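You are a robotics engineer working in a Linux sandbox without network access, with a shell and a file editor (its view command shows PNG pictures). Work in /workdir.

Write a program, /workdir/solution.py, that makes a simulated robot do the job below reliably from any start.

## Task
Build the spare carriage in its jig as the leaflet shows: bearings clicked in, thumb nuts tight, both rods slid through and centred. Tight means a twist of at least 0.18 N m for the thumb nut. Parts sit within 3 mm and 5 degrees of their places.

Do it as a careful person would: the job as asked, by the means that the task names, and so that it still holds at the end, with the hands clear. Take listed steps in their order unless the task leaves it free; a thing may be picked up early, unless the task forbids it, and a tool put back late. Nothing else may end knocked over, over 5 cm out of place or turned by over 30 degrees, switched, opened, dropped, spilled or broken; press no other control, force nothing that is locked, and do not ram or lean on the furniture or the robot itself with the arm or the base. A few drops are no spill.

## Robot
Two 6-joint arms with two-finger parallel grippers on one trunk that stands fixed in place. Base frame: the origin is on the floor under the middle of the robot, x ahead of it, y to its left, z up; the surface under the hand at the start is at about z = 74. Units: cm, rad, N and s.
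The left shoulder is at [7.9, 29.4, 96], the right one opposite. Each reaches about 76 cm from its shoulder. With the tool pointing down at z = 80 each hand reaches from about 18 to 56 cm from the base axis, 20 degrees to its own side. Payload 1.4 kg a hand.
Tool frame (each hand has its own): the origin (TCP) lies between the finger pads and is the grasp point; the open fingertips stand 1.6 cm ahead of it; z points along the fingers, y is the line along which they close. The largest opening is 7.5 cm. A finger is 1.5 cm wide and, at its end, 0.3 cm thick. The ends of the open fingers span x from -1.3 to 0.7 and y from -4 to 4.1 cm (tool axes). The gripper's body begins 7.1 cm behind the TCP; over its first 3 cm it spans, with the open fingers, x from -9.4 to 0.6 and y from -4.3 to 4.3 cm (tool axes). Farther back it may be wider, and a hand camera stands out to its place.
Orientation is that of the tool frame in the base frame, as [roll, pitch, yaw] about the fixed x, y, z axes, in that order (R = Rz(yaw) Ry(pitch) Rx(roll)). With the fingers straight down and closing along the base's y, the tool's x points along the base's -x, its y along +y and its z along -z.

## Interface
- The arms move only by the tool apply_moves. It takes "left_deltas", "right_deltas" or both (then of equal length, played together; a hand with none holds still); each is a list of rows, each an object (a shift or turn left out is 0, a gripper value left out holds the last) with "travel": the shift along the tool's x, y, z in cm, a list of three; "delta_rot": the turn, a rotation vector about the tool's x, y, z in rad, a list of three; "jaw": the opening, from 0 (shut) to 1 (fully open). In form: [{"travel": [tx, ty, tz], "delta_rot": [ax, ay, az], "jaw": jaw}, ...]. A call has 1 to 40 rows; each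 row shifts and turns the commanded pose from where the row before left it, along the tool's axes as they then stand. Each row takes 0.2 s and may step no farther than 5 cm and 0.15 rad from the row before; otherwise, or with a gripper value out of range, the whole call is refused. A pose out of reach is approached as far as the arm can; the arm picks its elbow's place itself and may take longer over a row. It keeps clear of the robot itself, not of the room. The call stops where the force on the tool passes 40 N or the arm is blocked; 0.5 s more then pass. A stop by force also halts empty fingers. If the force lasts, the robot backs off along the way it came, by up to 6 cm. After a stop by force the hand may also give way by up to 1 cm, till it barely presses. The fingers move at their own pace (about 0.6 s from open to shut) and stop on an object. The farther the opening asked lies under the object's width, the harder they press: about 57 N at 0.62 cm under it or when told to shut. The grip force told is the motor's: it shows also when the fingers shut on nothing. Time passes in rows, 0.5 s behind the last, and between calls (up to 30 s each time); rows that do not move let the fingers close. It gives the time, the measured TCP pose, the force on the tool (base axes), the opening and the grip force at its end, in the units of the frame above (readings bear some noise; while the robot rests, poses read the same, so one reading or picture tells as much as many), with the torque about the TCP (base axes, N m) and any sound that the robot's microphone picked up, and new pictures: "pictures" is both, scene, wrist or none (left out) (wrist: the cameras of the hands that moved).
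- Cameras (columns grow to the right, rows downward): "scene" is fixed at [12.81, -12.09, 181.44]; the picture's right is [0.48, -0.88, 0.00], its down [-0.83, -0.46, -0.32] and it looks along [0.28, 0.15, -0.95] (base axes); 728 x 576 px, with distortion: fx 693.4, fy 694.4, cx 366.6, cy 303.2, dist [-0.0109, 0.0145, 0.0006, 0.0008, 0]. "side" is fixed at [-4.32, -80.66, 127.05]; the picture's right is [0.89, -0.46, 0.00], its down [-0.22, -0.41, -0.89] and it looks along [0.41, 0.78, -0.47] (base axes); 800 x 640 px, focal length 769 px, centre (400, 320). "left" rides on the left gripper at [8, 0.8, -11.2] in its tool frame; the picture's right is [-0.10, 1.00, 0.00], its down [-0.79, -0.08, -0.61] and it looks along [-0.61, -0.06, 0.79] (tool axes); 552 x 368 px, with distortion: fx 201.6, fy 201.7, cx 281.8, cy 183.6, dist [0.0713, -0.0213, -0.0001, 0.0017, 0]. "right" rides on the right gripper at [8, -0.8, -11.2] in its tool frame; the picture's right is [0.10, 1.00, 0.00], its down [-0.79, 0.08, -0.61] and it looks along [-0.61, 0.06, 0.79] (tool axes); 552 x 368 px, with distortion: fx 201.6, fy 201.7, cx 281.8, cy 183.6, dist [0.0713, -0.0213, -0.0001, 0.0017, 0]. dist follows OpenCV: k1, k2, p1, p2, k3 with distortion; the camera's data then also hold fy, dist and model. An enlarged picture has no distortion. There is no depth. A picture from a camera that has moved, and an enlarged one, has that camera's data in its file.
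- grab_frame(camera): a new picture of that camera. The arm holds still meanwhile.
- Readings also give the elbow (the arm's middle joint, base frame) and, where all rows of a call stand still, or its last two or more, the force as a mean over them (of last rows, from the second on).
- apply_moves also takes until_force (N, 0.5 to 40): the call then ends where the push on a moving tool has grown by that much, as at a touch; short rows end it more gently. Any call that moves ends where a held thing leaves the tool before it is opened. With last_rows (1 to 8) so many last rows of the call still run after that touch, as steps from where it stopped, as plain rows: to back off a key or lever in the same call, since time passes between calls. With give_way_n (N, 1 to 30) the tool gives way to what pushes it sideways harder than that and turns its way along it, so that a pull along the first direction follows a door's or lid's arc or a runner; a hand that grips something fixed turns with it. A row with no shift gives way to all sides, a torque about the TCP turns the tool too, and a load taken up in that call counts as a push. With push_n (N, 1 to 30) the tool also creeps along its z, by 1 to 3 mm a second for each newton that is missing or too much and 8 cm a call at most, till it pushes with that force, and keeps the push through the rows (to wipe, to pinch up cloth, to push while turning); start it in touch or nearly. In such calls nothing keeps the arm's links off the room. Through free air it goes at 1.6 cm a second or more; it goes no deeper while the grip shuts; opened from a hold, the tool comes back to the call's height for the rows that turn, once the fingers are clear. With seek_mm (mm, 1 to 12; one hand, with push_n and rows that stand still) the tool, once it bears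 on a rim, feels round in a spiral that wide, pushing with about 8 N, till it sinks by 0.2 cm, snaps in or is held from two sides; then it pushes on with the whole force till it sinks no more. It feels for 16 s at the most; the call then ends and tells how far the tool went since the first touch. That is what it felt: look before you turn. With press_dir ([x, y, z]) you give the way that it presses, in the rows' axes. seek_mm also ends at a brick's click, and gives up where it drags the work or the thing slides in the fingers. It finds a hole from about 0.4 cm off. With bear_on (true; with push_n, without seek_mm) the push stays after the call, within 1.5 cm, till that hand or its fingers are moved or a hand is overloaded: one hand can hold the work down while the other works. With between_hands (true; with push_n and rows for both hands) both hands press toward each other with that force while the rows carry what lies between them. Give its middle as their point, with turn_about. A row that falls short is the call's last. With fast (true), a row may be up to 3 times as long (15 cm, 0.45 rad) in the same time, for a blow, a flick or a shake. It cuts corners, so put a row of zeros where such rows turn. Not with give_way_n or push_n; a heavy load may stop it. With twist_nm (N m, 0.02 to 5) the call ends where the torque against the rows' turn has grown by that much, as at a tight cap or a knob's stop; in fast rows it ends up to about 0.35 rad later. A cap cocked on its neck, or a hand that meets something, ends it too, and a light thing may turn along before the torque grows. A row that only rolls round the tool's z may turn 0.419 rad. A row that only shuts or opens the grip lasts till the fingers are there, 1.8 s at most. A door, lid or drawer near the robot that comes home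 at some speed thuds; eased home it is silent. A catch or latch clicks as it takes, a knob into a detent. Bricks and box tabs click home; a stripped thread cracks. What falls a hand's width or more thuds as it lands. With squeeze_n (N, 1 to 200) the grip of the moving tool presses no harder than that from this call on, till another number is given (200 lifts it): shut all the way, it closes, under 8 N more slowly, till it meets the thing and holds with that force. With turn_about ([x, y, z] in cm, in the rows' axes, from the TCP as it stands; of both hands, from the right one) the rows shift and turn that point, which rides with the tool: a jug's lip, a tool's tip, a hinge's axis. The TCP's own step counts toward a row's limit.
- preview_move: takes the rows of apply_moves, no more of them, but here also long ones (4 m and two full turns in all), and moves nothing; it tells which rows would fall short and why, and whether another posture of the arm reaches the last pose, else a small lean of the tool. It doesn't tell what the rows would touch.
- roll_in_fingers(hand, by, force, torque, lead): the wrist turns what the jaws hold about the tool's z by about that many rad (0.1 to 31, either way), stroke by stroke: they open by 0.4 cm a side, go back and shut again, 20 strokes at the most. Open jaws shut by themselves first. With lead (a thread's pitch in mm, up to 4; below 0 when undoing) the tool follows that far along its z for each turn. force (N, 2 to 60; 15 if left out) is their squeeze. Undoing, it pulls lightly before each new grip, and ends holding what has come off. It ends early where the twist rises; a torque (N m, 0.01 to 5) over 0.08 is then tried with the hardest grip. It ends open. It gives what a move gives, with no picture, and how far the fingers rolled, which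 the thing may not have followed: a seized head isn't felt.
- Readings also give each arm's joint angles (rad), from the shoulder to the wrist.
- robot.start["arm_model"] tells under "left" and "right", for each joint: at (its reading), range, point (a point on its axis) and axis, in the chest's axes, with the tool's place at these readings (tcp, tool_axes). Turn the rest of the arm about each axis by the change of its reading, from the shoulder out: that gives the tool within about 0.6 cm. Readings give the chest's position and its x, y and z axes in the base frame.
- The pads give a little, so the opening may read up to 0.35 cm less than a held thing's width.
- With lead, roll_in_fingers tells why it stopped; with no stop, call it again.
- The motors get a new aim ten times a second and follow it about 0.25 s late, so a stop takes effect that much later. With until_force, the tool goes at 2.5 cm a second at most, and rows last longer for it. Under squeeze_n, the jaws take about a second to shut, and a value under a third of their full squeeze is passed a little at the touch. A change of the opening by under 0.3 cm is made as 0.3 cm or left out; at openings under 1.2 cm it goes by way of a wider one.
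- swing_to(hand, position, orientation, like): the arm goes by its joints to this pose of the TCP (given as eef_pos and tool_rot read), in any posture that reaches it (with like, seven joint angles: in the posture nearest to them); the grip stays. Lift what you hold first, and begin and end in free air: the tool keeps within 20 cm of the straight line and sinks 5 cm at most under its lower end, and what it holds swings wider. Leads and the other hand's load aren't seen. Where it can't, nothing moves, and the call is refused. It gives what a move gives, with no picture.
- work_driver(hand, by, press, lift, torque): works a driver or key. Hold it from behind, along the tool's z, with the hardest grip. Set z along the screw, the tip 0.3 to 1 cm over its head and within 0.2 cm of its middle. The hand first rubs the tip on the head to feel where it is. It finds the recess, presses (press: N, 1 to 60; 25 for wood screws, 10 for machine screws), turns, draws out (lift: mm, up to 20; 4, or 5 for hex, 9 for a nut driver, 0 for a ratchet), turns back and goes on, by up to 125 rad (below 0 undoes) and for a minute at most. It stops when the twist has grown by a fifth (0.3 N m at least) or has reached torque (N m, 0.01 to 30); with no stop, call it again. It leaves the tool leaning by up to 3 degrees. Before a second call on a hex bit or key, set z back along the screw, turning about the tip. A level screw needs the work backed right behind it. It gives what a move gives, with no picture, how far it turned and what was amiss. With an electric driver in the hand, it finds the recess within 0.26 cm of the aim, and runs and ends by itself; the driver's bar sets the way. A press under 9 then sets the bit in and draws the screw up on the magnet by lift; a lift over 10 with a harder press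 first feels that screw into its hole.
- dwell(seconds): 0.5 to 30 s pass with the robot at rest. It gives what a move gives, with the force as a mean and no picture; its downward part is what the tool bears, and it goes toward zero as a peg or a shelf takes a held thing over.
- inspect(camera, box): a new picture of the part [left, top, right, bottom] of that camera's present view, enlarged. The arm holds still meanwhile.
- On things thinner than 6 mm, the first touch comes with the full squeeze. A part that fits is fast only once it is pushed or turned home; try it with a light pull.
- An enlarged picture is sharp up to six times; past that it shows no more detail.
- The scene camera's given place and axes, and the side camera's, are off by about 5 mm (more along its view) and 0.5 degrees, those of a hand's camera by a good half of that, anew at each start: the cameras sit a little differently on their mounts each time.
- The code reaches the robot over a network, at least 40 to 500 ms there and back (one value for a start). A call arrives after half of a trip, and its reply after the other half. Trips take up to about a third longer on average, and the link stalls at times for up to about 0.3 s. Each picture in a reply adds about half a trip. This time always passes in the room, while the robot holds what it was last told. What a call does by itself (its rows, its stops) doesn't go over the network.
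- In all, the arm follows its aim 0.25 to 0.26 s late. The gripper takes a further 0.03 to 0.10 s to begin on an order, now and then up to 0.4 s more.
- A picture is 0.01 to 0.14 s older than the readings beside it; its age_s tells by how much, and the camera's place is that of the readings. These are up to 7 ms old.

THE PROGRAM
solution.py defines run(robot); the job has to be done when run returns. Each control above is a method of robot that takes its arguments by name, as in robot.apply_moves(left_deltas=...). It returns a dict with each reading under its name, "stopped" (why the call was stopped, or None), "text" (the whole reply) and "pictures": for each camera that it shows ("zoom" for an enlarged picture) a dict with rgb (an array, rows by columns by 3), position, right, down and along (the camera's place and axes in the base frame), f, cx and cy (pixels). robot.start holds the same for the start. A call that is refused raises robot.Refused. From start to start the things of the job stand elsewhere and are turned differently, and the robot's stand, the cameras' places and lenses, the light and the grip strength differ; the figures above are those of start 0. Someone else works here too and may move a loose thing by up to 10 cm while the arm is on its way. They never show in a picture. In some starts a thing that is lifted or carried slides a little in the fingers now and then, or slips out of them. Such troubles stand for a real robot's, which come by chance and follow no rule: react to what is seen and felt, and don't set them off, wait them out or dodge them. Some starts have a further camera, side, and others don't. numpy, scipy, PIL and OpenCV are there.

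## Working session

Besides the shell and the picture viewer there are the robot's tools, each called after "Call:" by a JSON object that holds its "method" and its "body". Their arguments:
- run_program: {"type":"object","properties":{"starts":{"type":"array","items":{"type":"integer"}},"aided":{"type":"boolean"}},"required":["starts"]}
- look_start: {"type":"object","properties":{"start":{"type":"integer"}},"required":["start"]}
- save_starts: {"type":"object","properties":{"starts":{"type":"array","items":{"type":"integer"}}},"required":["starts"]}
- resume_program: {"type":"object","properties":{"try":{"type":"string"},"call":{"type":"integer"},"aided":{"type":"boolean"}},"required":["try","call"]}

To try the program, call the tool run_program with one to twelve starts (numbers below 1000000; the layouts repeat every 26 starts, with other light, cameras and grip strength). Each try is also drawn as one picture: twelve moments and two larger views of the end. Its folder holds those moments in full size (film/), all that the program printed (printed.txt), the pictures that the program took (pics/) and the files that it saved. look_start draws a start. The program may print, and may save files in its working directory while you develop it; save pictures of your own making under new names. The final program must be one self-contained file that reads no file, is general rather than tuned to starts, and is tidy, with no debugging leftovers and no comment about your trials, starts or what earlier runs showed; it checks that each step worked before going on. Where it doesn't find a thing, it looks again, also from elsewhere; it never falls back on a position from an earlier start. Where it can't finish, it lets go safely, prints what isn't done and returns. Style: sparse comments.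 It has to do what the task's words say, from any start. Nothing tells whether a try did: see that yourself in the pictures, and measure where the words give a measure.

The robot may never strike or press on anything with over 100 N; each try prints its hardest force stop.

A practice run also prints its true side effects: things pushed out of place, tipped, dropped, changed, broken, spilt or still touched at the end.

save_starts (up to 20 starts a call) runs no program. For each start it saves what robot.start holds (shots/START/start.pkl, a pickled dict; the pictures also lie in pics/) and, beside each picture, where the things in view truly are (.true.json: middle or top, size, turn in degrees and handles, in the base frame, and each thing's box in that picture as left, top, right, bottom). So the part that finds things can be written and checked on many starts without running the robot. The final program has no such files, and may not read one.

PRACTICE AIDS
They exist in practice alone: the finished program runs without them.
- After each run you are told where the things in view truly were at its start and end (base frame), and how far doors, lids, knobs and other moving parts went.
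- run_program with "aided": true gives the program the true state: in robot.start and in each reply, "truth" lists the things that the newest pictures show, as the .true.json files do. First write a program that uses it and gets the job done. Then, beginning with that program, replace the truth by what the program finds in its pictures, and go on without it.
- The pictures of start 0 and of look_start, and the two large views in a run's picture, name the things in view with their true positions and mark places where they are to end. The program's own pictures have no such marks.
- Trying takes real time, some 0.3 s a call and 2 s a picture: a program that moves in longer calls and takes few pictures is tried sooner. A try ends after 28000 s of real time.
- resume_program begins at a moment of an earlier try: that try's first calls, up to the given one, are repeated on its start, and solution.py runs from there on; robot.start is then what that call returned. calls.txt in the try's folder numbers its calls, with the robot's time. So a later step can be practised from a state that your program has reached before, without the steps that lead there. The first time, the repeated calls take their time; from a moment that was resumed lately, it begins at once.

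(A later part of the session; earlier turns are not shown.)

```bash
cd /workdir && cat src/b_vision.py; ls runs tools exp
```

```text
# ---------------------------------------------------------------- pictures and model fitting

ANY, DARK, GOLD, WOOD, STEEL, BLUE, WHITE, BRASS, SKIP = range(9)
TINT = {DARK: (40, 38, 40), GOLD: (200, 160, 80), WOOD: (200, 150, 95), BLUE: (25, 55, 130),
        WHITE: (200, 195, 180), BRASS: (170, 120, 30), ANY: (130, 150, 115)}


def contrast_table():
    """For two materials, the colour change expected across their border (zero: any change)."""
    table = np.zeros((9, 9, 3), np.float32)
    for a in TINT:
        for b in TINT:
            if a != b and (DARK in (a, b) or not {a, b} & {BRASS, WHITE}):
                table[a, b] = unit(vec(*TINT[b]) - vec(*TINT[a]))
    return table


CONTRAST = contrast_table()


class Picture:
    """An undistorted picture; pose is the camera's (x right, y down, z along the view)."""

    def __init__(self, data):
        self.f, self.c = float(data["f"]), vec(data["cx"], data["cy"])
        rgb = data["rgb"]
        self.h, self.w = rgb.shape[:2]
        if "dist" in data:
            K = np.array([[self.f, 0, self.c[0]], [0, data["fy"], self.c[1]], [0, 0, 1]])
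            rgb = cv2.undistort(rgb, K, np.asarray(data["dist"], float), None,
                                np.array([[self.f, 0, self.c[0]], [0, self.f, self.c[1]], [0, 0, 1]]))
        self.rgb = rgb.astype(np.float32)
        u, _, v = np.linalg.svd(np.array([data["right"], data["down"], data["along"]], float).T)
        self.pose = Pose(u @ v, data["position"])
        self.blurred = {}

    def smooth(self, sigma):
        if sigma not in self.blurred:
            self.blurred[sigma] = cv2.GaussianBlur(self.rgb, (0, 0), sigma)
        return self.blurred[sigma]

    def pixel(self, local):
        return self.f * local[..., :2] / np.maximum(local[..., 2:], 0.5) + self.c

    def project(self, points):
        return self.pixel(self.pose.inv()(points))

    def rays(self, uv):
        n = (np.asarray(uv, float) - self.c) / self.f
        return np.concatenate([n, np.ones_like(n[..., :1])], -1)

    def on_level(self, uv, z):
        d = self.rays(uv) @ self.pose.R.T
        return self.pose.p + d * ((z - self.pose.p[2]) / np.minimum(d[..., 2:], -1e-3))

    def inside(self, uv, margin=0):
        return np.all((uv >= margin) & (uv <= vec(self.w, self.h) - 1 - margin), -1)


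def sample(image, uv):
    uv = np.asarray(uv, np.float32)
    flat = uv.reshape(len(uv), -1, 2)
    out = cv2.remap(image, flat[..., 0], flat[..., 1], cv2.INTER_LINEAR, borderMode=cv2.BORDER_REPLICATE)
    return out.reshape(uv.shape[:-1] + image.shape[2:])


class Solid:
    """A convex solid between two rings of corners."""

    def __init__(self, low, high, side, cap=None, creased=False):
        n = len(low)
        self.corners = np.vstack([low, high]).astype(float)
        self.creased = creased
        c, i = self.corners, np.arange(n)
        j = (i + 1) % n
        cap_normal = lambda r: np.cross(r - r.mean(0), np.roll(r, -1, 0) - r.mean(0)).sum(0)
        normals = np.vstack([np.cross(c[j + n] - c[i], c[i + n] - c[j]), cap_normal(c[:n]), cap_normal(c[n:])])
        normals /= np.linalg.norm(normals, axis=1)[:, None]
        middles = np.vstack([(c[i] + c[j] + c[i + n] + c[j + n]) / 4, c[:n].mean(0), c[n:].mean(0)])
        normals *= np.sign(np.sum(normals * (middles - c.mean(0)), 1))[:, None]
        self.normals, self.offsets = normals, np.sum(normals * middles, 1)
        self.material = np.array([side] * n + [side if cap is None else cap] * 2)
        self.edges = np.vstack([np.c_[i, j, i, i * 0 + n], np.c_[i + n, j + n, i, i * 0 + n + 1],
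                                np.c_[j, j + n, i, j]])

    def placed(self, pose):
        other = copy.copy(self)
        other.corners, other.normals = pose(self.corners), self.normals @ pose.R.T
        other.offsets = self.offsets + other.normals @ pose.p
        return other

    def hit(self, eye, rays):
        slope = rays @ self.normals.T
        t = (self.offsets - self.normals @ eye) / np.where(np.abs(slope) < 1e-9, 1e-9, slope)
        enter = np.where(slope < 0, t, -np.inf)
        face = enter.argmax(1)
        near = enter[np.arange(len(rays)), face]
        far = np.where(slope >= 0, t, np.inf).min(1)
        return np.where((near < far) & (near > 0), near, np.inf), self.material[face]


def prism(outline, z0, z1, side, cap=None, **kw):
    outline = np.asarray(outline, float)
    return Solid(np.c_[outline, np.full(len(outline), z0)], np.c_[outline, np.full(len(outline), z1)], side, cap, **kw)


def oblong(x, y, hx, hy, radius=0.0):
    signs = ((1, 1), (-1, 1), (-1, -1), (1, -1))
    steps = np.linspace(0, math.pi / 2, 4) if radius else [0]
    return np.array([(x + sx * (hx - radius) + radius * math.cos(a + k * math.pi / 2),
                      y + sy * (hy - radius) + radius * math.sin(a + k * math.pi / 2))
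                     for k, (sx, sy) in enumerate(signs) for a in steps])


def ring(radius, z, n=32, x=0.0, y=0.0):
    a = np.arange(n) * 2 * math.pi / n
    r = radius * 2 / (1 + math.cos(math.pi / n))
    return np.c_[x + r * np.cos(a), y + r * np.sin(a), np.full(n, z)]


def cylinder(radius, z0, z1, side, cap=None, n=32, x=0.0, y=0.0, top=None, **kw):
    return Solid(ring(radius, z0, n, x, y), ring(top or radius, z1, n, x, y), side, cap, **kw)


def cast(pic, scene, uv):
    """Depth and material seen at these pixels; scene lists (solids, pose in the camera's axes)."""
    depth, material = np.full(len(uv), np.inf), np.full(len(uv), ANY)
    rays = pic.rays(uv)
    for solids, pose in scene:
        eye = pose.inv().p
        for s in solids:
            local = pose(s.corners)
            if local[:, 2].max() < 0.5:
                continue
            px = pic.pixel(local)
            lo, hi = px.min(0), px.max(0)
            near = np.flatnonzero((uv[:, 0] >= lo[0]) & (uv[:, 0] <= hi[0]) & (uv[:, 1] >= lo[1]) & (uv[:, 1] <= hi[1]))
            if len(near):
                t, m = s.hit(eye, rays[near] @ pose.R)
                nearer = t < depth[near]
                depth[near[nearer]], material[near[nearer]] = t[nearer], m[nearer]
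    return depth, material


class Outline:
    """Points on the borders of a body that a picture should show."""

    def __init__(self, pic, solids, pose, others=(), spacing=4.0, clear=2.5, margin=3):
        eye = pose.inv().p
        a, b, inward, crease = [], [], [], []
        for s in solids:
            front = s.normals @ eye > s.offsets
            v0, v1, f0, f1 = s.edges.T
            rim = front[f0] != front[f1]
            fold = front[f0] & front[f1] & (f1 >= len(s.normals) - 2)
            fold &= (s.material[f0] != s.material[f1]) | s.creased
            keep = (rim | fold) & (s.material[0] != SKIP)
            a.append(s.corners[v0[keep]])
            b.append(s.corners[v1[keep]])
            inward.append(np.tile(s.corners.mean(0), (keep.sum(), 1)))
            crease.append(np.full(keep.sum(), s.creased))
        a, b, inward, crease = map(np.concatenate, (a, b, inward, crease))
        pa, pb = pic.pixel(pose(a)), pic.pixel(pose(b))
        length = np.minimum(np.linalg.norm(pb - pa, axis=1), 2000)
        start = np.r_[0, np.cumsum(length)]
        s = np.arange(spacing / 2, start[-1], spacing)
        e = np.searchsorted(start, s, "right") - 1
        points = a[e] + (b - a)[e] * ((s - start[e]) / length[e])[:, None]
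        local = pose(points)
        uv = pic.pixel(local)
        ok = pic.inside(uv, margin) & (local[:, 2] > 2)
        e, points, local, uv = e[ok], points[ok], local[ok], uv[ok]
        t = pic.pixel(local + 1e-3 * (b - a)[e] @ pose.R.T) - uv
        n = np.c_[t[:, 1], -t[:, 0]] / np.maximum(np.linalg.norm(t, axis=1), 1e-12)[:, None]
        n *= np.where(np.sum(n * (pic.pixel(pose(inward[e])) - uv), 1) > 0, -1, 1)[:, None]
        offsets = vec(-clear, -0.3, 0.3, clear)
        depth, m = cast(pic, [(solids, pose), *others], (uv + offsets[:, None, None] * n).reshape(-1, 2))
        depth, m = depth.reshape(4, -1), m.reshape(4, -1)
        slack = 0.2 + 4 * local[:, 2] / pic.f
        ok = (np.minimum(depth[1], depth[2]) > local[:, 2] - slack) & (np.minimum(depth[1], depth[2]) < local[:, 2] + 1)
        ok &= (m[1] != m[2]) | crease[e]
        ok &= (m[0] == m[1]) & (m[2] == m[3]) & (m[1] != SKIP) & (m[2] != SKIP)
        ok &= ~(np.isin(m[1], (GOLD, WOOD)) & np.isin(m[2], (GOLD, WOOD)))
        self.pic, self.points, self.normals = pic, points[ok], n[ok]
        self.inner, self.outer = m[1][ok], m[2][ok]

    def keep(self, mask):
        self.points, self.normals, self.inner, self.outer = (
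            x[mask] for x in (self.points, self.normals, self.inner, self.outer))
        return self

    def response(self, uv, steps, sigma):
        """Strength of the expected kind of edge at steps along the normals."""
        image, n = self.pic.smooth(sigma), self.normals[:, None]
        at = uv[:, None] + steps[None, :, None] * n
        slope = (sample(image, at + sigma * n) - sample(image, at - sigma * n))
        expected = CONTRAST[self.inner, self.outer]
        size = np.linalg.norm(slope, axis=2)
        along = np.einsum("nsc,nc->ns", slope, expected)
        return np.where(expected.any(1)[:, None], np.maximum(along, 0), size) * self.pic.inside(at, 1)

    def search(self, pose, reach):
        """The nearest strong edge along each normal, and how far it is to be trusted."""
        uv = self.pic.pixel(pose(self.points))
        step = max(0.5, reach / 12)
        steps = np.arange(-reach - step, reach + 1.5 * step, step)
        r = self.response(uv, steps, 1.0 if reach < 8 else 1.8)
        peak = (r[:, 1:-1] >= r[:, :-2]) & (r[:, 1:-1] > r[:, 2:])
        merit = np.sqrt(r[:, 1:-1]) * peak * np.exp(-0.5 * (steps[1:-1] / reach) ** 2)
        k, i = merit.argmax(1) + 1, np.arange(len(uv))
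        left, mid, right = r[i, k - 1], r[i, k], r[i, k + 1]
        shift = steps[k] + step * np.clip(0.5 * (right - left) / np.maximum(2 * mid - left - right, 1e-6), -1, 1)
        trust = np.clip((mid - 4) / 20, 0, 1) * (merit.max(1) > 0)
        return uv + shift[:, None] * self.normals, trust


def stiffness(shift, turn, axes=np.eye(3)):
    """Information matrix of a pose from its spreads (cm, rad) along the columns of axes."""
    W = np.zeros((6, 6))
    W[:3, :3] = axes @ np.diag(np.ones(3) / np.square(shift)) @ axes.T
    W[3:, 3:] = axes @ np.diag(np.ones(3) / np.square(turn)) @ axes.T
    return W


class Fit:
    """Fits a body's pose (camera axes) to the edges in pictures taken from one place."""

    def __init__(self, pics, solids, pose, firmness, others=(), reaches=(10, 5, 2.5), prior=None,
                 choose=None, spacing=4.0):
        prior = prior or pose
        self.pose, self.support, self.count, self.information = pose, 0.0, 0, firmness
        for reach in reaches:
            self.outlines = [Outline(p, solids, self.pose, others, spacing) for p in pics]
            self.outlines = [o for o in (o.keep(choose(o)) if choose else o for o in self.outlines) if len(o.points)]
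            if not self.outlines:
                self.support, self.count = 0.0, 0
                return
            for _ in range(2):
                self.settle([o.search(self.pose, reach) for o in self.outlines], reach, prior, firmness)

    def settle(self, found, reach, prior, firmness):
        trust = np.concatenate([t for _, t in found])
        self.count = len(trust)
        for scale in np.geomspace(reach, max(1.0, reach / 2.5), 4):
            rows, misses = [], []
            for o, (target, _) in zip(self.outlines, found):
                X = self.pose(o.points)
                g = o.pic.f / X[:, 2:] * np.c_[o.normals, -np.sum(o.normals * X[:, :2], 1) / X[:, 2]]
                rows.append(np.c_[g, np.cross(X - self.pose.p, g)])
                misses.append(np.sum((target - o.pic.pixel(X)) * o.normals, 1))
            J, self.miss = np.vstack(rows), np.concatenate(misses)
            self.weight = trust / (1 + (self.miss / scale) ** 2) ** 2
            w = self.weight / (0.25 * scale ** 2 * (1 + self.count / 40))
            self.information = J.T @ (J * w[:, None]) + firmness
            pull = np.r_[prior.p - self.pose.p, rotvec(prior.R @ self.pose.R.T)]
            d = np.linalg.solve(self.information, J.T @ (w * self.miss) + firmness @ pull)
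            self.pose = Pose(rot(d[3:]) @ self.pose.R, self.pose.p + d[:3])
        self.good = (np.abs(self.miss) < 1.3) & (trust > 0.2)
        self.support = float(self.good.mean())


def slide(pic, solids, pose, others, span, choose=None, turns=(0.0,)):
    """Coarse search: turns the camera, by up to span pixels, till the body's outline lies on edges."""
    k = max(1, int(round(span / 24)))
    image = cv2.resize(pic.smooth(0.8 * k), None, fx=1 / k, fy=1 / k, interpolation=cv2.INTER_AREA)
    gx, gy = (cv2.Sobel(image, cv2.CV_32F, dx, 1 - dx, scale=0.25) for dx in (1, 0))
    m = int(span / k) + 1
    pad = lambda g: np.pad(g, ((3 * m, 3 * m), (3 * m, 3 * m), (0, 0)))
    gx, gy = pad(gx), pad(gy)
    o = Outline(pic, solids, pose, others, 5.0, clear=1.0, margin=-span)
    o.keep(choose(o) if choose else np.ones(len(o.points), bool))
    if len(o.points) < 8:
        return pose
    o.keep(np.linspace(0, len(o.points) - 1, min(len(o.points), 220)).astype(int))
    expected = CONTRAST[o.inner, o.outer].astype(float)
    best, middle = (-1.0, pose), unit(pose(o.points).mean(0))
    d = np.arange(-m, m + 1)
    nearness = np.exp(-0.25 * (d[:, None] ** 2 + d ** 2) / m ** 2)
    for turn in turns:
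        turned = pose.turned(turn * middle, np.zeros(3))
        at = np.round((pic.pixel(turned(o.points)) + 0.5) / k - 0.5).astype(int) + 3 * m
        at = np.clip(at, m, np.array(gx.shape[1::-1]) - m - 1)
        total = np.zeros((2 * m + 1, 2 * m + 1))
        for (u, v), n, e in zip(at, o.normals, expected):
            window = np.s_[v - m:v + m + 1, u - m:u + m + 1]
            g = n[0] * gx[window] + n[1] * gy[window]
            total += np.minimum(np.maximum(g @ e, 0) if e.any() else np.linalg.norm(g, axis=2), 40)
        total = cv2.GaussianBlur(total, (0, 0), 0.8) * nearness
        v, u = np.unravel_index(total.argmax(), total.shape)
        if total[v, u] > best[0]:
            aim = unit(pic.rays(pic.pixel(middle * 10) + k * vec(u - m, v - m)))
            best = total[v, u], turned.turned(np.cross(middle, aim), np.zeros(3))
    return best[1]
exp:
dbg0.py
e1.py
e2.py
e3.py
e4.py
e5.py
h0.py
x1.py
x2.py

runs:
003_start2
005_start2
006_start18
006_start2
007_start28
007_start54
008_start12
009_start12
010_start1040
010_start1041
010_start1042
010_start1043
010_start1044
010_start1045
010_start1046
010_start1047
010_start1048
010_start1049
010_start1050
010_start1051
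011_start1066
011_start1074
012_start1074
013_start1074
015_start1092
015_start1093
015_start1094
015_start1095
015_start1096
015_start1098
015_start1099
015_start1100
015_start1105
015_start1107
015_start1109
015_start1116
016_start1092

tools:
cam.py
dbg.py
ed.py
ev.py
evall.py
lay.py
load.py
mock.py
mont.py
planall.py
refine.py
show.py
show2.py
surveys.py
tr.py
```

```bash
cd /workdir && cat exp/x2.py tools/mock.py tools/ed.py; grep -n CHECKPOINT runs/015_start1092/log.txt; for d in runs/015*; do echo $d $(tail -n 2 $d/log.txt | cut -c1-150 | tr '\n' '|'); done
```

```text
def main(job,extra):
    self=job; nut=[t for t in job.things if t.kind is NUT and t.mounted][0]; seat=nut.pose
    arm=job.right; job.busy=None; tilt,first,last=5*RAD,129.76*RAD,-70*RAD
    job.park(job.left)
    arm.resume()
    def height():
        pic=arm.look_at(footprint(seat.p,2.2,1.3),3.3); scale=pic.f/norm(seat.p-pic.pose.p)
        fits=[Fit([pic],NUT.solids,pic.pose.inv()@seat.moved(h*UP),stiffness(vec(.1,.1,.3),.02,pic.pose.R.T),[pic.hand],reaches=(.2*scale,.1*scale,3,2.5)) for h in (0,.3,.6)]
        fit=max(fits,key=lambda f:f.support); snap('nut',fit,[pic]); p=(pic.pose@fit.pose).p
        note('nut',[round(f.support,2) for f in fits],job.jig.inv()(p)); return p[2]
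    self.travel(arm,nut_grip(seat.p,first,tilt).moved(4.5*UP),3.8); self.sight(arm)
    arm.move(nut_grip(seat.p,first,tilt).moved(1.5*UP))
    def back(c,a):
        arm.press(0*UP,2); arm.open(3.8)
        now=a+twist(nut_grip(c,a,tilt),arm.pose())[5]
        arm.glide([arm.solve(nut_grip(c,now+(first-now)*s*s*(3-2*s),tilt))[0] for s in np.linspace(0,1,math.ceil(abs(first-now)/.12)+2)])
    def take(sq):
        c=vec(*seat.p[:2],height()); tool=nut_grip(c,first,tilt)
        arm.settle(tool,TIP,.15,2) if arm.pose().gap(tool)[0]<.6 else arm.move(tool,.5)
        arm.shut(sq); note('grip',sq,arm.reply['right_grasp_force'],arm.width); return c
    for k in range(7):
        c=take(12); self.turn(arm,c,last-first,twist_nm=.25); st=arm.stopped or 'twist' in ' '.join(LOG[-4:]).lower()
        back(c,30*RAD)
        if st: break
    for sq in (6,12,20,30,45,200,200):
        c=take(sq); start=arm.pose()
        for k in range(1,15):
            try: arm.glide([arm.solve(start.turned(-.04*k*UP,c))[0]],-2*UP,push=True)
            except Setback: pass
            note('  ',k,'%.3f'%twist(start,arm.pose())[5],'%.3f'%(arm.aim-arm.q)[5],arm.reply['right_moment'][2],arm.width,arm.heard)
        back(c,first)
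    height()
"""mock.py RUN [call] [steps]: runs the job's logic from a saved state on an ideal robot, without vision"""
exec(open('/tmp/lib.py').read())
import sys,inspect as _i
class Fake:
    def __init__(s,job): s.job=job; s.t=0; s.q={a.side:a.aim.copy() for a in job.arms}; s.w={a.side:a.width for a in job.arms}; s.calls=0; s.pics=0; s.stop={a.side:0 for a in job.arms}
    Refused=Exception
    def reply(s,**k):
        r=dict(stopped=None,text='',time=s.t,**k); s.calls+=1; NOW[1]+=1; s.t+=1
        for a in s.job.arms:
            q=s.q[a.side]-a.load-a.drag[1-a.way,JOINTS]; T=a.kin.forward(q)
            r.update({a.side+'_eef_pos':T.p,a.side+'_tool_rot':Rotation.from_matrix(T.R).as_euler('xyz'),a.side+'_joint angles':np.insert(q,2,0),a.side+'_grip_width':s.w[a.side],a.side+'_grasp_force':0,a.side+'_ft_force':[0,0,0],a.side+'_moment':[0,0,0]})
            if norm(a.load)>.15: r['heard']='snap'
        return r
    def apply_moves(s,**k):
        for a in s.job.arms:
            rows=k.get(a.side+'_deltas')
            if rows:
                assert len(rows)<=40; T=a.kin.forward(s.q[a.side])
                for r in rows:
                    assert norm(r['travel'])<=5 and norm(r['delta_rot'])<=.15; T=T@Pose(rot(r['delta_rot']),r['travel']); s.t+=.2
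                    q,reach=a.kin.inverse(T)
                    if reach<0 or (q<LIMITS[:,0]).any() or (q>LIMITS[:,1]).any(): note('!! OUT OF RANGE',q,reach)
                s.q[a.side]=q; s.w[a.side]=max(rows[-1]['jaw']*7.5,s.stop[a.side]); s.stop[a.side]*=rows[-1]['jaw']==0
        return s.reply()
    def swing_to(s,**k): return s.reply()
class FakePic(Picture):
    def __init__(s,arm,box):
        s.w,s.h=552,372; s.f=arm.lens['f']*552/(box[2]-box[0]); s.c=vec(276,186); s.pose=arm.camera(); s.hand=([],Pose()); s.n=0; s.links=arm.links()
def look(arm,box): arm.robot.pics+=1; NOW[1]+=1; return FakePic(arm,box)
Arm.look=look
class Fit:
    def __init__(s,pics,solids,pose,firm,*a,**k): s.pose,s.support,s.count,s.information,s.outlines=pose,.9,500,firm,[]
slide=lambda pic,solids,pose,*a,**k:pose
snap=lambda *a:None
checkpoint=lambda job,tag,**k:note('CHECKPOINT',tag)
class PartFinder:
    def __init__(s,pic,things,*a): s.things=things
    def shows(s,p): return False
    def parts(s):
        out=[Thing(t.kind,t.pose,t.merit) for t in s.things if t.kind in WANTED and not t.mounted]
        for t in out: t.info=[0]; t.fit=None
        return out
_shut=Arm.shut
def shut(arm,force):
    f=_i.stack()[1].frame.f_locals; arm.robot.stop[arm.side]=f['grip'].width-.05 if 'grip' in f else 2.55; _shut(arm,force)
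Arm.shut=shut
if __name__=='__main__':
    job,pics,L=loadrun(sys.argv[1],int(sys.argv[2]) if len(sys.argv)>2 else None)
    if len(sys.argv)>3: STEPS=[STEPS[i] for i in eval(sys.argv[3])]
    robot=Fake(job)
    for a in job.arms: a.robot=robot; a.heard=''
    t0=time.time()
    try: job.build()
    except Exception:
        import traceback; note(traceback.format_exc())
    open('/tmp/mock.txt','w').write('\n'.join(LOG)); print('\n'.join(l[:200] for l in LOG if any(k in l for k in('!!','plan','Traceback','stage','strokes','click','CHECKPOINT end')))); print(LOG[-1]); print('calls',robot.calls,'pics',robot.pics,'t',robot.t,'cpu',time.time()-t0)
def sub(f,a,b):
    f='/workdir/src/'+f if '/' not in f else f
    s=open(f).read(); assert s.count(a)==1,(f,s.count(a),a); open(f,'w').write(s.replace(a,b))
def between(f,a,b,new):
    """replace from the start of a up to (not including) b; b=None: to the end"""
    f='/workdir/src/'+f if '/' not in f else f
    s=open(f).read(); assert s.count(a)==1,(f,s.count(a),a); i=s.index(a); j=s.index(b,i+1) if b else len(s)
    open(f,'w').write(s[:i]+new+s[j:])
46:    78 c46 CHECKPOINT spacer call 46
56:   110 c58 CHECKPOINT held call 58
66:   127 c71 CHECKPOINT spacer call 71
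76:   153 c85 CHECKPOINT held call 85
86:   174 c100 CHECKPOINT cover call 100
98:   203 c115 CHECKPOINT held call 115
108:   223 c130 CHECKPOINT nut call 130
117:   248 c141 CHECKPOINT held call 141
131:   270 c159 CHECKPOINT nut on call 159
156:   452 c216 CHECKPOINT end call 216
runs/015_start1092 452 c216 seated 0.00 0 [-0. 0. 0. -0. -0. -0.]| 452 c216 CHECKPOINT end call 216|
runs/015_start1093 <run_path>.Stuck: no idler could be fetched||
runs/015_start1094 242 c171 seated 0.89 123 [-0.09 0. -0.16 1.05 -0.43 0.07]| 242 c171 CHECKPOINT end call 171|
runs/015_start1095 344 c199 seated 0.89 127 [ 0.03 0. -0.24 3.49 -0.29 -0.48]| 344 c199 CHECKPOINT end call 199|
runs/015_start1096 <run_path>.Stuck: the cover or the rods were not found||
runs/015_start1098 290 c192 seated 0.98 125 [ 0.02 -0. -0.03 3.29 -0.12 -0.01]| 290 c192 CHECKPOINT end call 192|
runs/015_start1099 <run_path>.Stuck: no idler could be fetched||
runs/015_start1100 427 c220 seated 0.59 258 [ 0.1 0.05 0.16 -0.41 -1.77 0.5 ]| 427 c220 CHECKPOINT end call 220|
runs/015_start1105 265 c171 seated 0.73 163 [-0.02 0.05 0.2 -2.23 4.47 0.33]| 265 c171 CHECKPOINT end call 171|
runs/015_start1107 <run_path>.Stuck: no rod could be fetched||
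runs/015_start1109 330 c226 seated 0.65 132 [-0.04 -0. -0.35 -4.04 -0.29 0.52]| 330 c226 CHECKPOINT end call 226|
runs/015_start1116 410 c217 seated 0.00 0 [-0. -0. 0. 0. 0. 0.]| 410 c217 CHECKPOINT end call 217|
```

```bash
cd /workdir && sed -n '/CHECKPOINT cover/,$p' runs/015_start1092/log.txt | cut -c1-200 | grep -v travel | head -150
```

```text
   174 c100 CHECKPOINT cover call 100
   174 c100 plan cover [36.5  -0.5  75.65] right direct True merit 3.28 z [ 0.  0. -1.] y [-0.98  0.21  0.  ] (90, 0, 0, 0)
   189 c103 refit cover 0.98 214 [0.03 0.45 0.19]
   189 c103   seen bearing [43.9   1.25 74.75] [-0.85  0.53  0.  ] [  0.77   0.95 131.     1.83]
   189 c103   seen bearing [29.89 -4.11 74.75] [ 0.14  0.99 -0.  ] [  0.75   0.84 129.     1.68]
   189 c104 measure cover 0.98 218 [-0.01 -0.03  0.18] [-0.01 -0.02  1.  ]
   193 c107 measure cover 0.97 221 [-0.04 -0.07 -0.05] [-0.01 -0.02  1.  ]
   200 c112 at grip [ 0.09  0.02 -0.03]
   201 c113 shut 4.93 of 5.00
   203 c115 held cover 0.68 212 1 [-0.06  0.01  0.02 -0.28 -0.19 -0.04] w 4.93
   203 c115 CHECKPOINT held call 115
   208 c117 sight right doubt 0.09 sup 0.94 467 [ 0.06  0.09  0.1   0.45 -0.08 -0.28]
   210 c120 held cover 0.75 205 1 [-0.    0.   -0.03  0.35 -0.29 -0.01] w 4.93
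   210 c120 register 1.00 314 [ 0.05  0.16 -0.02] [ 0.51 -0.03 -0.32]
   210 c120 line up [0.09 0.28 0.22]
   216 c125 lined [-0.03  0.03  0.01]
   218 c126 entering (0, 0) [0.13 0.01 0.17]
   219 c127 down [ 0.18 -0.02  0.02]
   223 c130 seated 0.91 90 [-0.19 -0.06 -0.01  1.03  0.49 -0.45]
   223 c130 CHECKPOINT nut call 130
   223 c130 plan nut [66.86 18.53 74.65] left direct True merit 2.63 z [ 0.63 -0.11 -0.77] y [0.17 0.98 0.  ] (np.int64(-8), np.int64(0), np.int64(-9), np.int64(1), np.int64(0), np.int64(5))
   236 c133   seen nut [67.03 18.37 74.65] [-0. -0.  1.] [  0.96   0.69 163.     1.75]
   240 c136 measure nut 0.57 269 [-0.19  0.01 -0.26] [0.02 0.01 1.  ]
   243 c138 at grip [0.09 0.09 0.04]
   245 c139 shut 2.42 of 2.60
   248 c141 held nut 0.82 228 1 [-0.07 -0.   -0.04 -0.29  0.94  0.01] w 2.42
   248 c141 CHECKPOINT held call 141
   252 c143 sight left doubt 0.07 sup 0.80 772 [ 0.01 -0.09  0.02 -0.08 -0.66 -0.06]
   254 c146 held nut 0.76 221 1 [-0.   -0.    0.01 -0.39  0.14 -0.32] w 2.42
   254 c146 register 0.76 1227 [0.02 0.07 0.09] [ 0.14 -0.21  0.26]
   254 c146 line up [ 0.01 -0.1   0.43]
   261 c151 on stud [0.07 0.01 0.39]
   261 c153 held nut 0.78 224 1 [ 0.03  0.01 -0.05 -0.42  0.11 -0.09] w 2.42
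   261 c153 register 0.76 1102 [-0.02 -0.03  0.02] [-0.14 -0.26  0.34]
   261 c153   stands [ 0.1  -0.04  0.42]
   265 c154 turn -0.90 did [-0.01  0.   -0.9 ] at [-0.09 -0.15 -0.16] [-0.01, 0.019, -0.02, 0.026, -0.012, -0.02] [-0.03, -0.04, 0.12] 2.42
   265 c156 held nut 0.77 226 1 [ 0.01  0.    0.01  0.18  0.78 -0.35] w 2.42
   265 c156 register 0.77 840 [-0.1  -0.11 -0.18] [ 0.03  0.29 -0.01]
   265 c156   stands [ 0.01 -0.13  0.43]
   270 c159 CHECKPOINT nut on call 159
   270 c159 strokes right 5.00 129.76 -70.24
   285 c162 sight right doubt 0.07 sup 0.84 795 [-0.22  0.21  0.11  0.36 -0.05 -0.68]
   287 c164 nut 0.53 261 [0.04 4.86 3.65] [ 0.01 -0.01  1.  ]
   289 c165 regrip [-0.07 -0.15 -0.15]
   304 c168 turn -3.49 did [0.   0.02 2.8 ] at [ 0.05 -0.37 -0.26] [-0.007, -0.034, 0.027, -0.029, 0.013, 0.026] [-0.04, -0.02, 0.12] 2.50
   316 c173 nut 0.56 263 [0.01 4.87 3.52] [-0.01  0.02  1.  ]
   318 c174 regrip [0.12 0.08 0.15]
   330 c177 turn -3.49 did [-0.    0.02  2.8 ] at [-0.02 -0.48 -0.17] [-0.007, -0.043, 0.019, -0.023, 0.008, 0.022] [-0.04, 0.04, 0.1] 2.45
   343 c182 nut 0.57 262 [-0.08  4.85  3.4 ] [ 0.03 -0.02  1.  ]
   343 c182 regrip [ 0.02 -0.09 -0.07]
   357 c185 turn -3.49 did [-0.    0.02  2.8 ] at [ 0.02 -0.38 -0.17] [-0.007, -0.044, 0.019, -0.019, 0.011, 0.024] [0.09, 0.02, 0.12] 2.48
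   370 c190 nut 0.54 263 [-0.02  4.84  3.3 ] [ 0.03 -0.02  1.  ]
   370 c190 regrip [ 0.12  0.01 -0.15]
   383 c193 turn -3.49 did [-0.    0.01  2.8 ] at [ 0.04 -0.42 -0.18] [-0.007, -0.044, 0.02, -0.023, 0.013, 0.024] [0.0, -0.08, 0.12] 2.50
   396 c198 nut 0.57 265 [-0.02  4.87  3.29] [ 0.02 -0.02  1.  ]
   396 c198 regrip [-0.01 -0.02 -0.19]
   409 c201 turn -3.49 did [-0.    0.01  2.8 ] at [ 0.02 -0.41 -0.15] [-0.007, -0.042, 0.02, -0.025, 0.012, 0.021] [0.04, 0.02, 0.05] 2.44
   422 c206 nut 0.62 264 [-0.04  4.88  3.2 ] [ 0.03 -0.02  1.  ]
   422 c206 regrip [ 0.08 -0.   -0.16]
   437 c209 turn -3.49 did [-0.    0.01  2.8 ] at [ 0.04 -0.41 -0.18] [-0.006, -0.04, 0.017, -0.024, 0.016, 0.02] [-0.02, 0.14, 0.07] 2.50
   449 c214 nut 0.56 262 [-0.07  4.86  3.1 ] [ 0.03 -0.02  1.  ]
   452 c216 seated 0.00 0 [-0.  0.  0. -0. -0. -0.]
   452 c216 CHECKPOINT end call 216
```

View /workdir/start0/pics/000_scene.png

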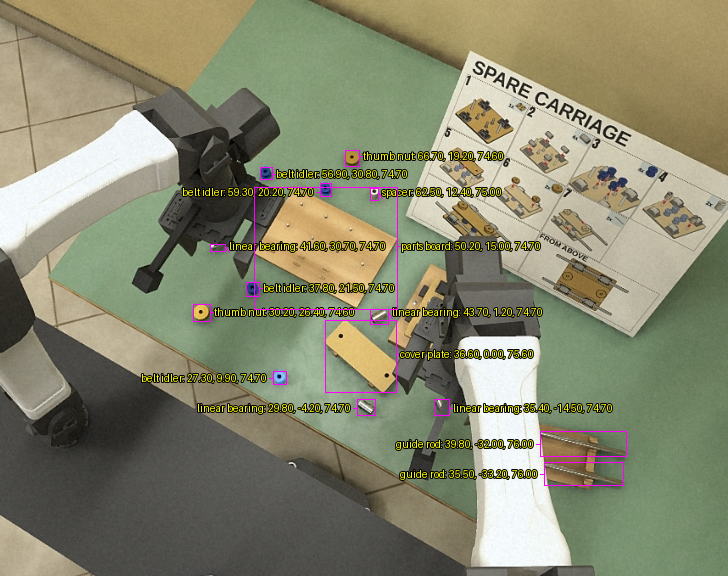

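```bash
cd /workdir && sed -n '/CHECKPOINT rod/,$p' runs/015_start1116/log.txt | cut -c1-220 | head -70; cat runs/016_start1092/log.txt | cut -c1-160 | sed -n 1,75p
```

```text
   452 c216 travel left [26. 48. 98.] rise 0 least 9.00
   454 c218 travel right [48.18 -5.95 85.29] rise 0 least 0.53
   456 c220 sight right doubt 0.06 sup 0.76 819 [-0.12  0.11  0.07  0.08  0.16 -0.  ]
   459 c222 nut [0.95, 0.95, 0.94] [0.14 4.75 3.55]
   463 c225 grip 12 12.60 2.52
   473 c227 turn -3.49 did [-0.01  0.01  2.81] at [ 0.03 -0.27 -0.27] [-0.008, -0.035, 0.014, -0.021, 0.014, 0.024] [-0.06, 0.03, 0.09] 2.51
   486 c232 nut [0.94, 0.94, 0.94] [0.13 4.73 3.58]
   490 c234 grip 12 9.40 2.48
   503 c236 turn -3.49 did [0.01 0.02 2.81] at [-0.08 -0.25 -0.25] [-0.009, -0.044, 0.021, -0.029, 0.015, 0.028] [0.12, -0.17, 0.12] 2.48
   516 c241 nut [0.94, 0.95, 0.95] [0.11 4.75 3.49]
   519 c242 grip 12 14.60 2.52
   532 c244 turn -3.49 did [0.01 0.01 2.81] at [ 0.02 -0.2  -0.23] [-0.007, -0.045, 0.018, -0.02, 0.02, 0.023] [0.08, -0.09, 0.09] 2.52
   545 c249 nut [0.94, 0.96, 0.41] [0.08 4.74 3.37]
   547 c250 grip 12 9.80 2.51
   561 c252 turn -3.49 did [0.   0.01 2.8 ] at [-0.04 -0.29 -0.26] [-0.008, -0.037, 0.003, -0.015, 0.015, 0.02] [-0.03, 0.07, 0.08] 2.48
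   574 c257 nut [0.97, 0.97, 0.45] [0.1  4.73 3.36]
   576 c258 grip 12 14.50 2.51
   589 c260 turn -3.49 did [-0.    0.02  2.81] at [-0.04 -0.35 -0.38] [-0.008, -0.037, 0.001, -0.012, 0.012, 0.031] [0.03, 0.03, 0.23] 2.51
   602 c265 nut [0.93, 0.93, 0.46] [0.06 4.69 3.26]
   605 c266 grip 12 13.80 2.52
   617 c268 turn -3.49 did [-0.01  0.01  2.81] at [-0.03 -0.25 -0.47] [-0.01, -0.029, -0.018, 0.008, 0.012, 0.028] [-0.02, 0.13, 0.25] 2.50
   631 c273 nut [0.91, 0.93, 0.4] [0.05 4.73 3.33]
   633 c274 grip 12 13.50 2.52
   646 c276 turn -3.49 did [-0.    0.02  2.82] at [-0.11 -0.32 -0.54] [-0.008, -0.025, -0.023, 0.009, 0.013, 0.037] [-0.03, 0.05, 0.21] 2.48
   660 c281 nut [0.95, 0.96, 0.42] [0.03 4.68 3.3 ]
   663 c283 grip 6 5.30 2.56
   664 c284    1 -0.020 0.031 0.11 2.57 
   665 c285    2 -0.060 0.031 0.13 2.56 
   666 c286    3 -0.094 0.036 0.13 2.56 
   668 c287    4 -0.139 0.032 0.13 2.54 
   669 c288    5 -0.182 0.029 0.09 2.54 
   670 c289    6 -0.220 0.031 0.08 2.52 
   671 c290    7 -0.269 0.022 0.10 2.50 
   672 c291    8 -0.295 0.036 0.17 2.50 
   674 c292    9 -0.334 0.036 0.19 2.52 
   675 c293    10 -0.380 0.031 0.14 2.53 
   676 c294    11 -0.423 0.027 0.15 2.54 
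   677 c295    12 -0.458 0.032 0.17 2.54 
   678 c296    13 -0.496 0.034 0.15 2.56 
   679 c297    14 -0.538 0.032 0.15 2.56 
   684 c301 nut [0.95, 0.96, 0.43] [0.02 4.68 3.32]
   686 c302 grip 12 13.50 2.52
   687 c303    1 -0.016 0.036 0.20 2.52 
   688 c304    2 -0.056 0.035 0.12 2.52 
   690 c305    3 -0.095 0.035 0.14 2.52 
   691 c306    4 -0.139 0.032 0.15 2.51 
   692 c307    5 -0.183 0.029 0.14 2.50 
   693 c308    6 -0.222 0.029 0.11 2.48 
   694 c309    7 -0.257 0.035 0.16 2.48 
   695 c310    8 -0.292 0.039 0.24 2.48 
   696 c311    9 -0.330 0.041 0.28 2.48 
   697 c312    10 -0.365 0.045 0.27 2.50 
   698 c313    11 -0.412 0.039 0.22 2.50 
   700 c314    12 -0.449 0.041 0.23 2.51 
   701 c315    13 -0.490 0.041 0.20 2.52 
   702 c316    14 -0.536 0.033 0.21 2.52 
   707 c320 nut [0.95, 0.96, 0.42] [0.09 4.72 3.36]
   712 c323 grip 20 16.70 2.51
   713 c324    1 -0.015 0.036 0.19 2.51 
   714 c325    2 -0.048 0.043 0.21 2.51 
   715 c326    3 -0.090 0.041 0.19 2.51 
   716 c327    4 -0.137 0.034 0.14 2.50 
   717 c328    5 -0.175 0.035 0.13 2.50 
   718 c329    6 -0.224 0.026 0.11 2.48 
   719 c330    7 -0.252 0.038 0.21 2.47 
   720 c331    8 -0.290 0.040 0.23 2.46 
   722 c332    9 -0.328 0.043 0.30 2.46 
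   723 c333    10 -0.361 0.050 0.38 2.46 
   724 c334    11 -0.394 0.056 0.36 2.47 
   725 c335    12 -0.435 0.055 0.27 2.48 
   726 c336    13 -0.486 0.044 0.30 2.50 
   727 c337    14 -0.529 0.041 0.24 2.51 
   732 c341 nut [0.92, 0.88, 0.36] [0.03 4.75 3.27]
   736 c344 grip 30 26.80 2.50
   738 c345    1 -0.010 0.042 0.33 2.50 
```

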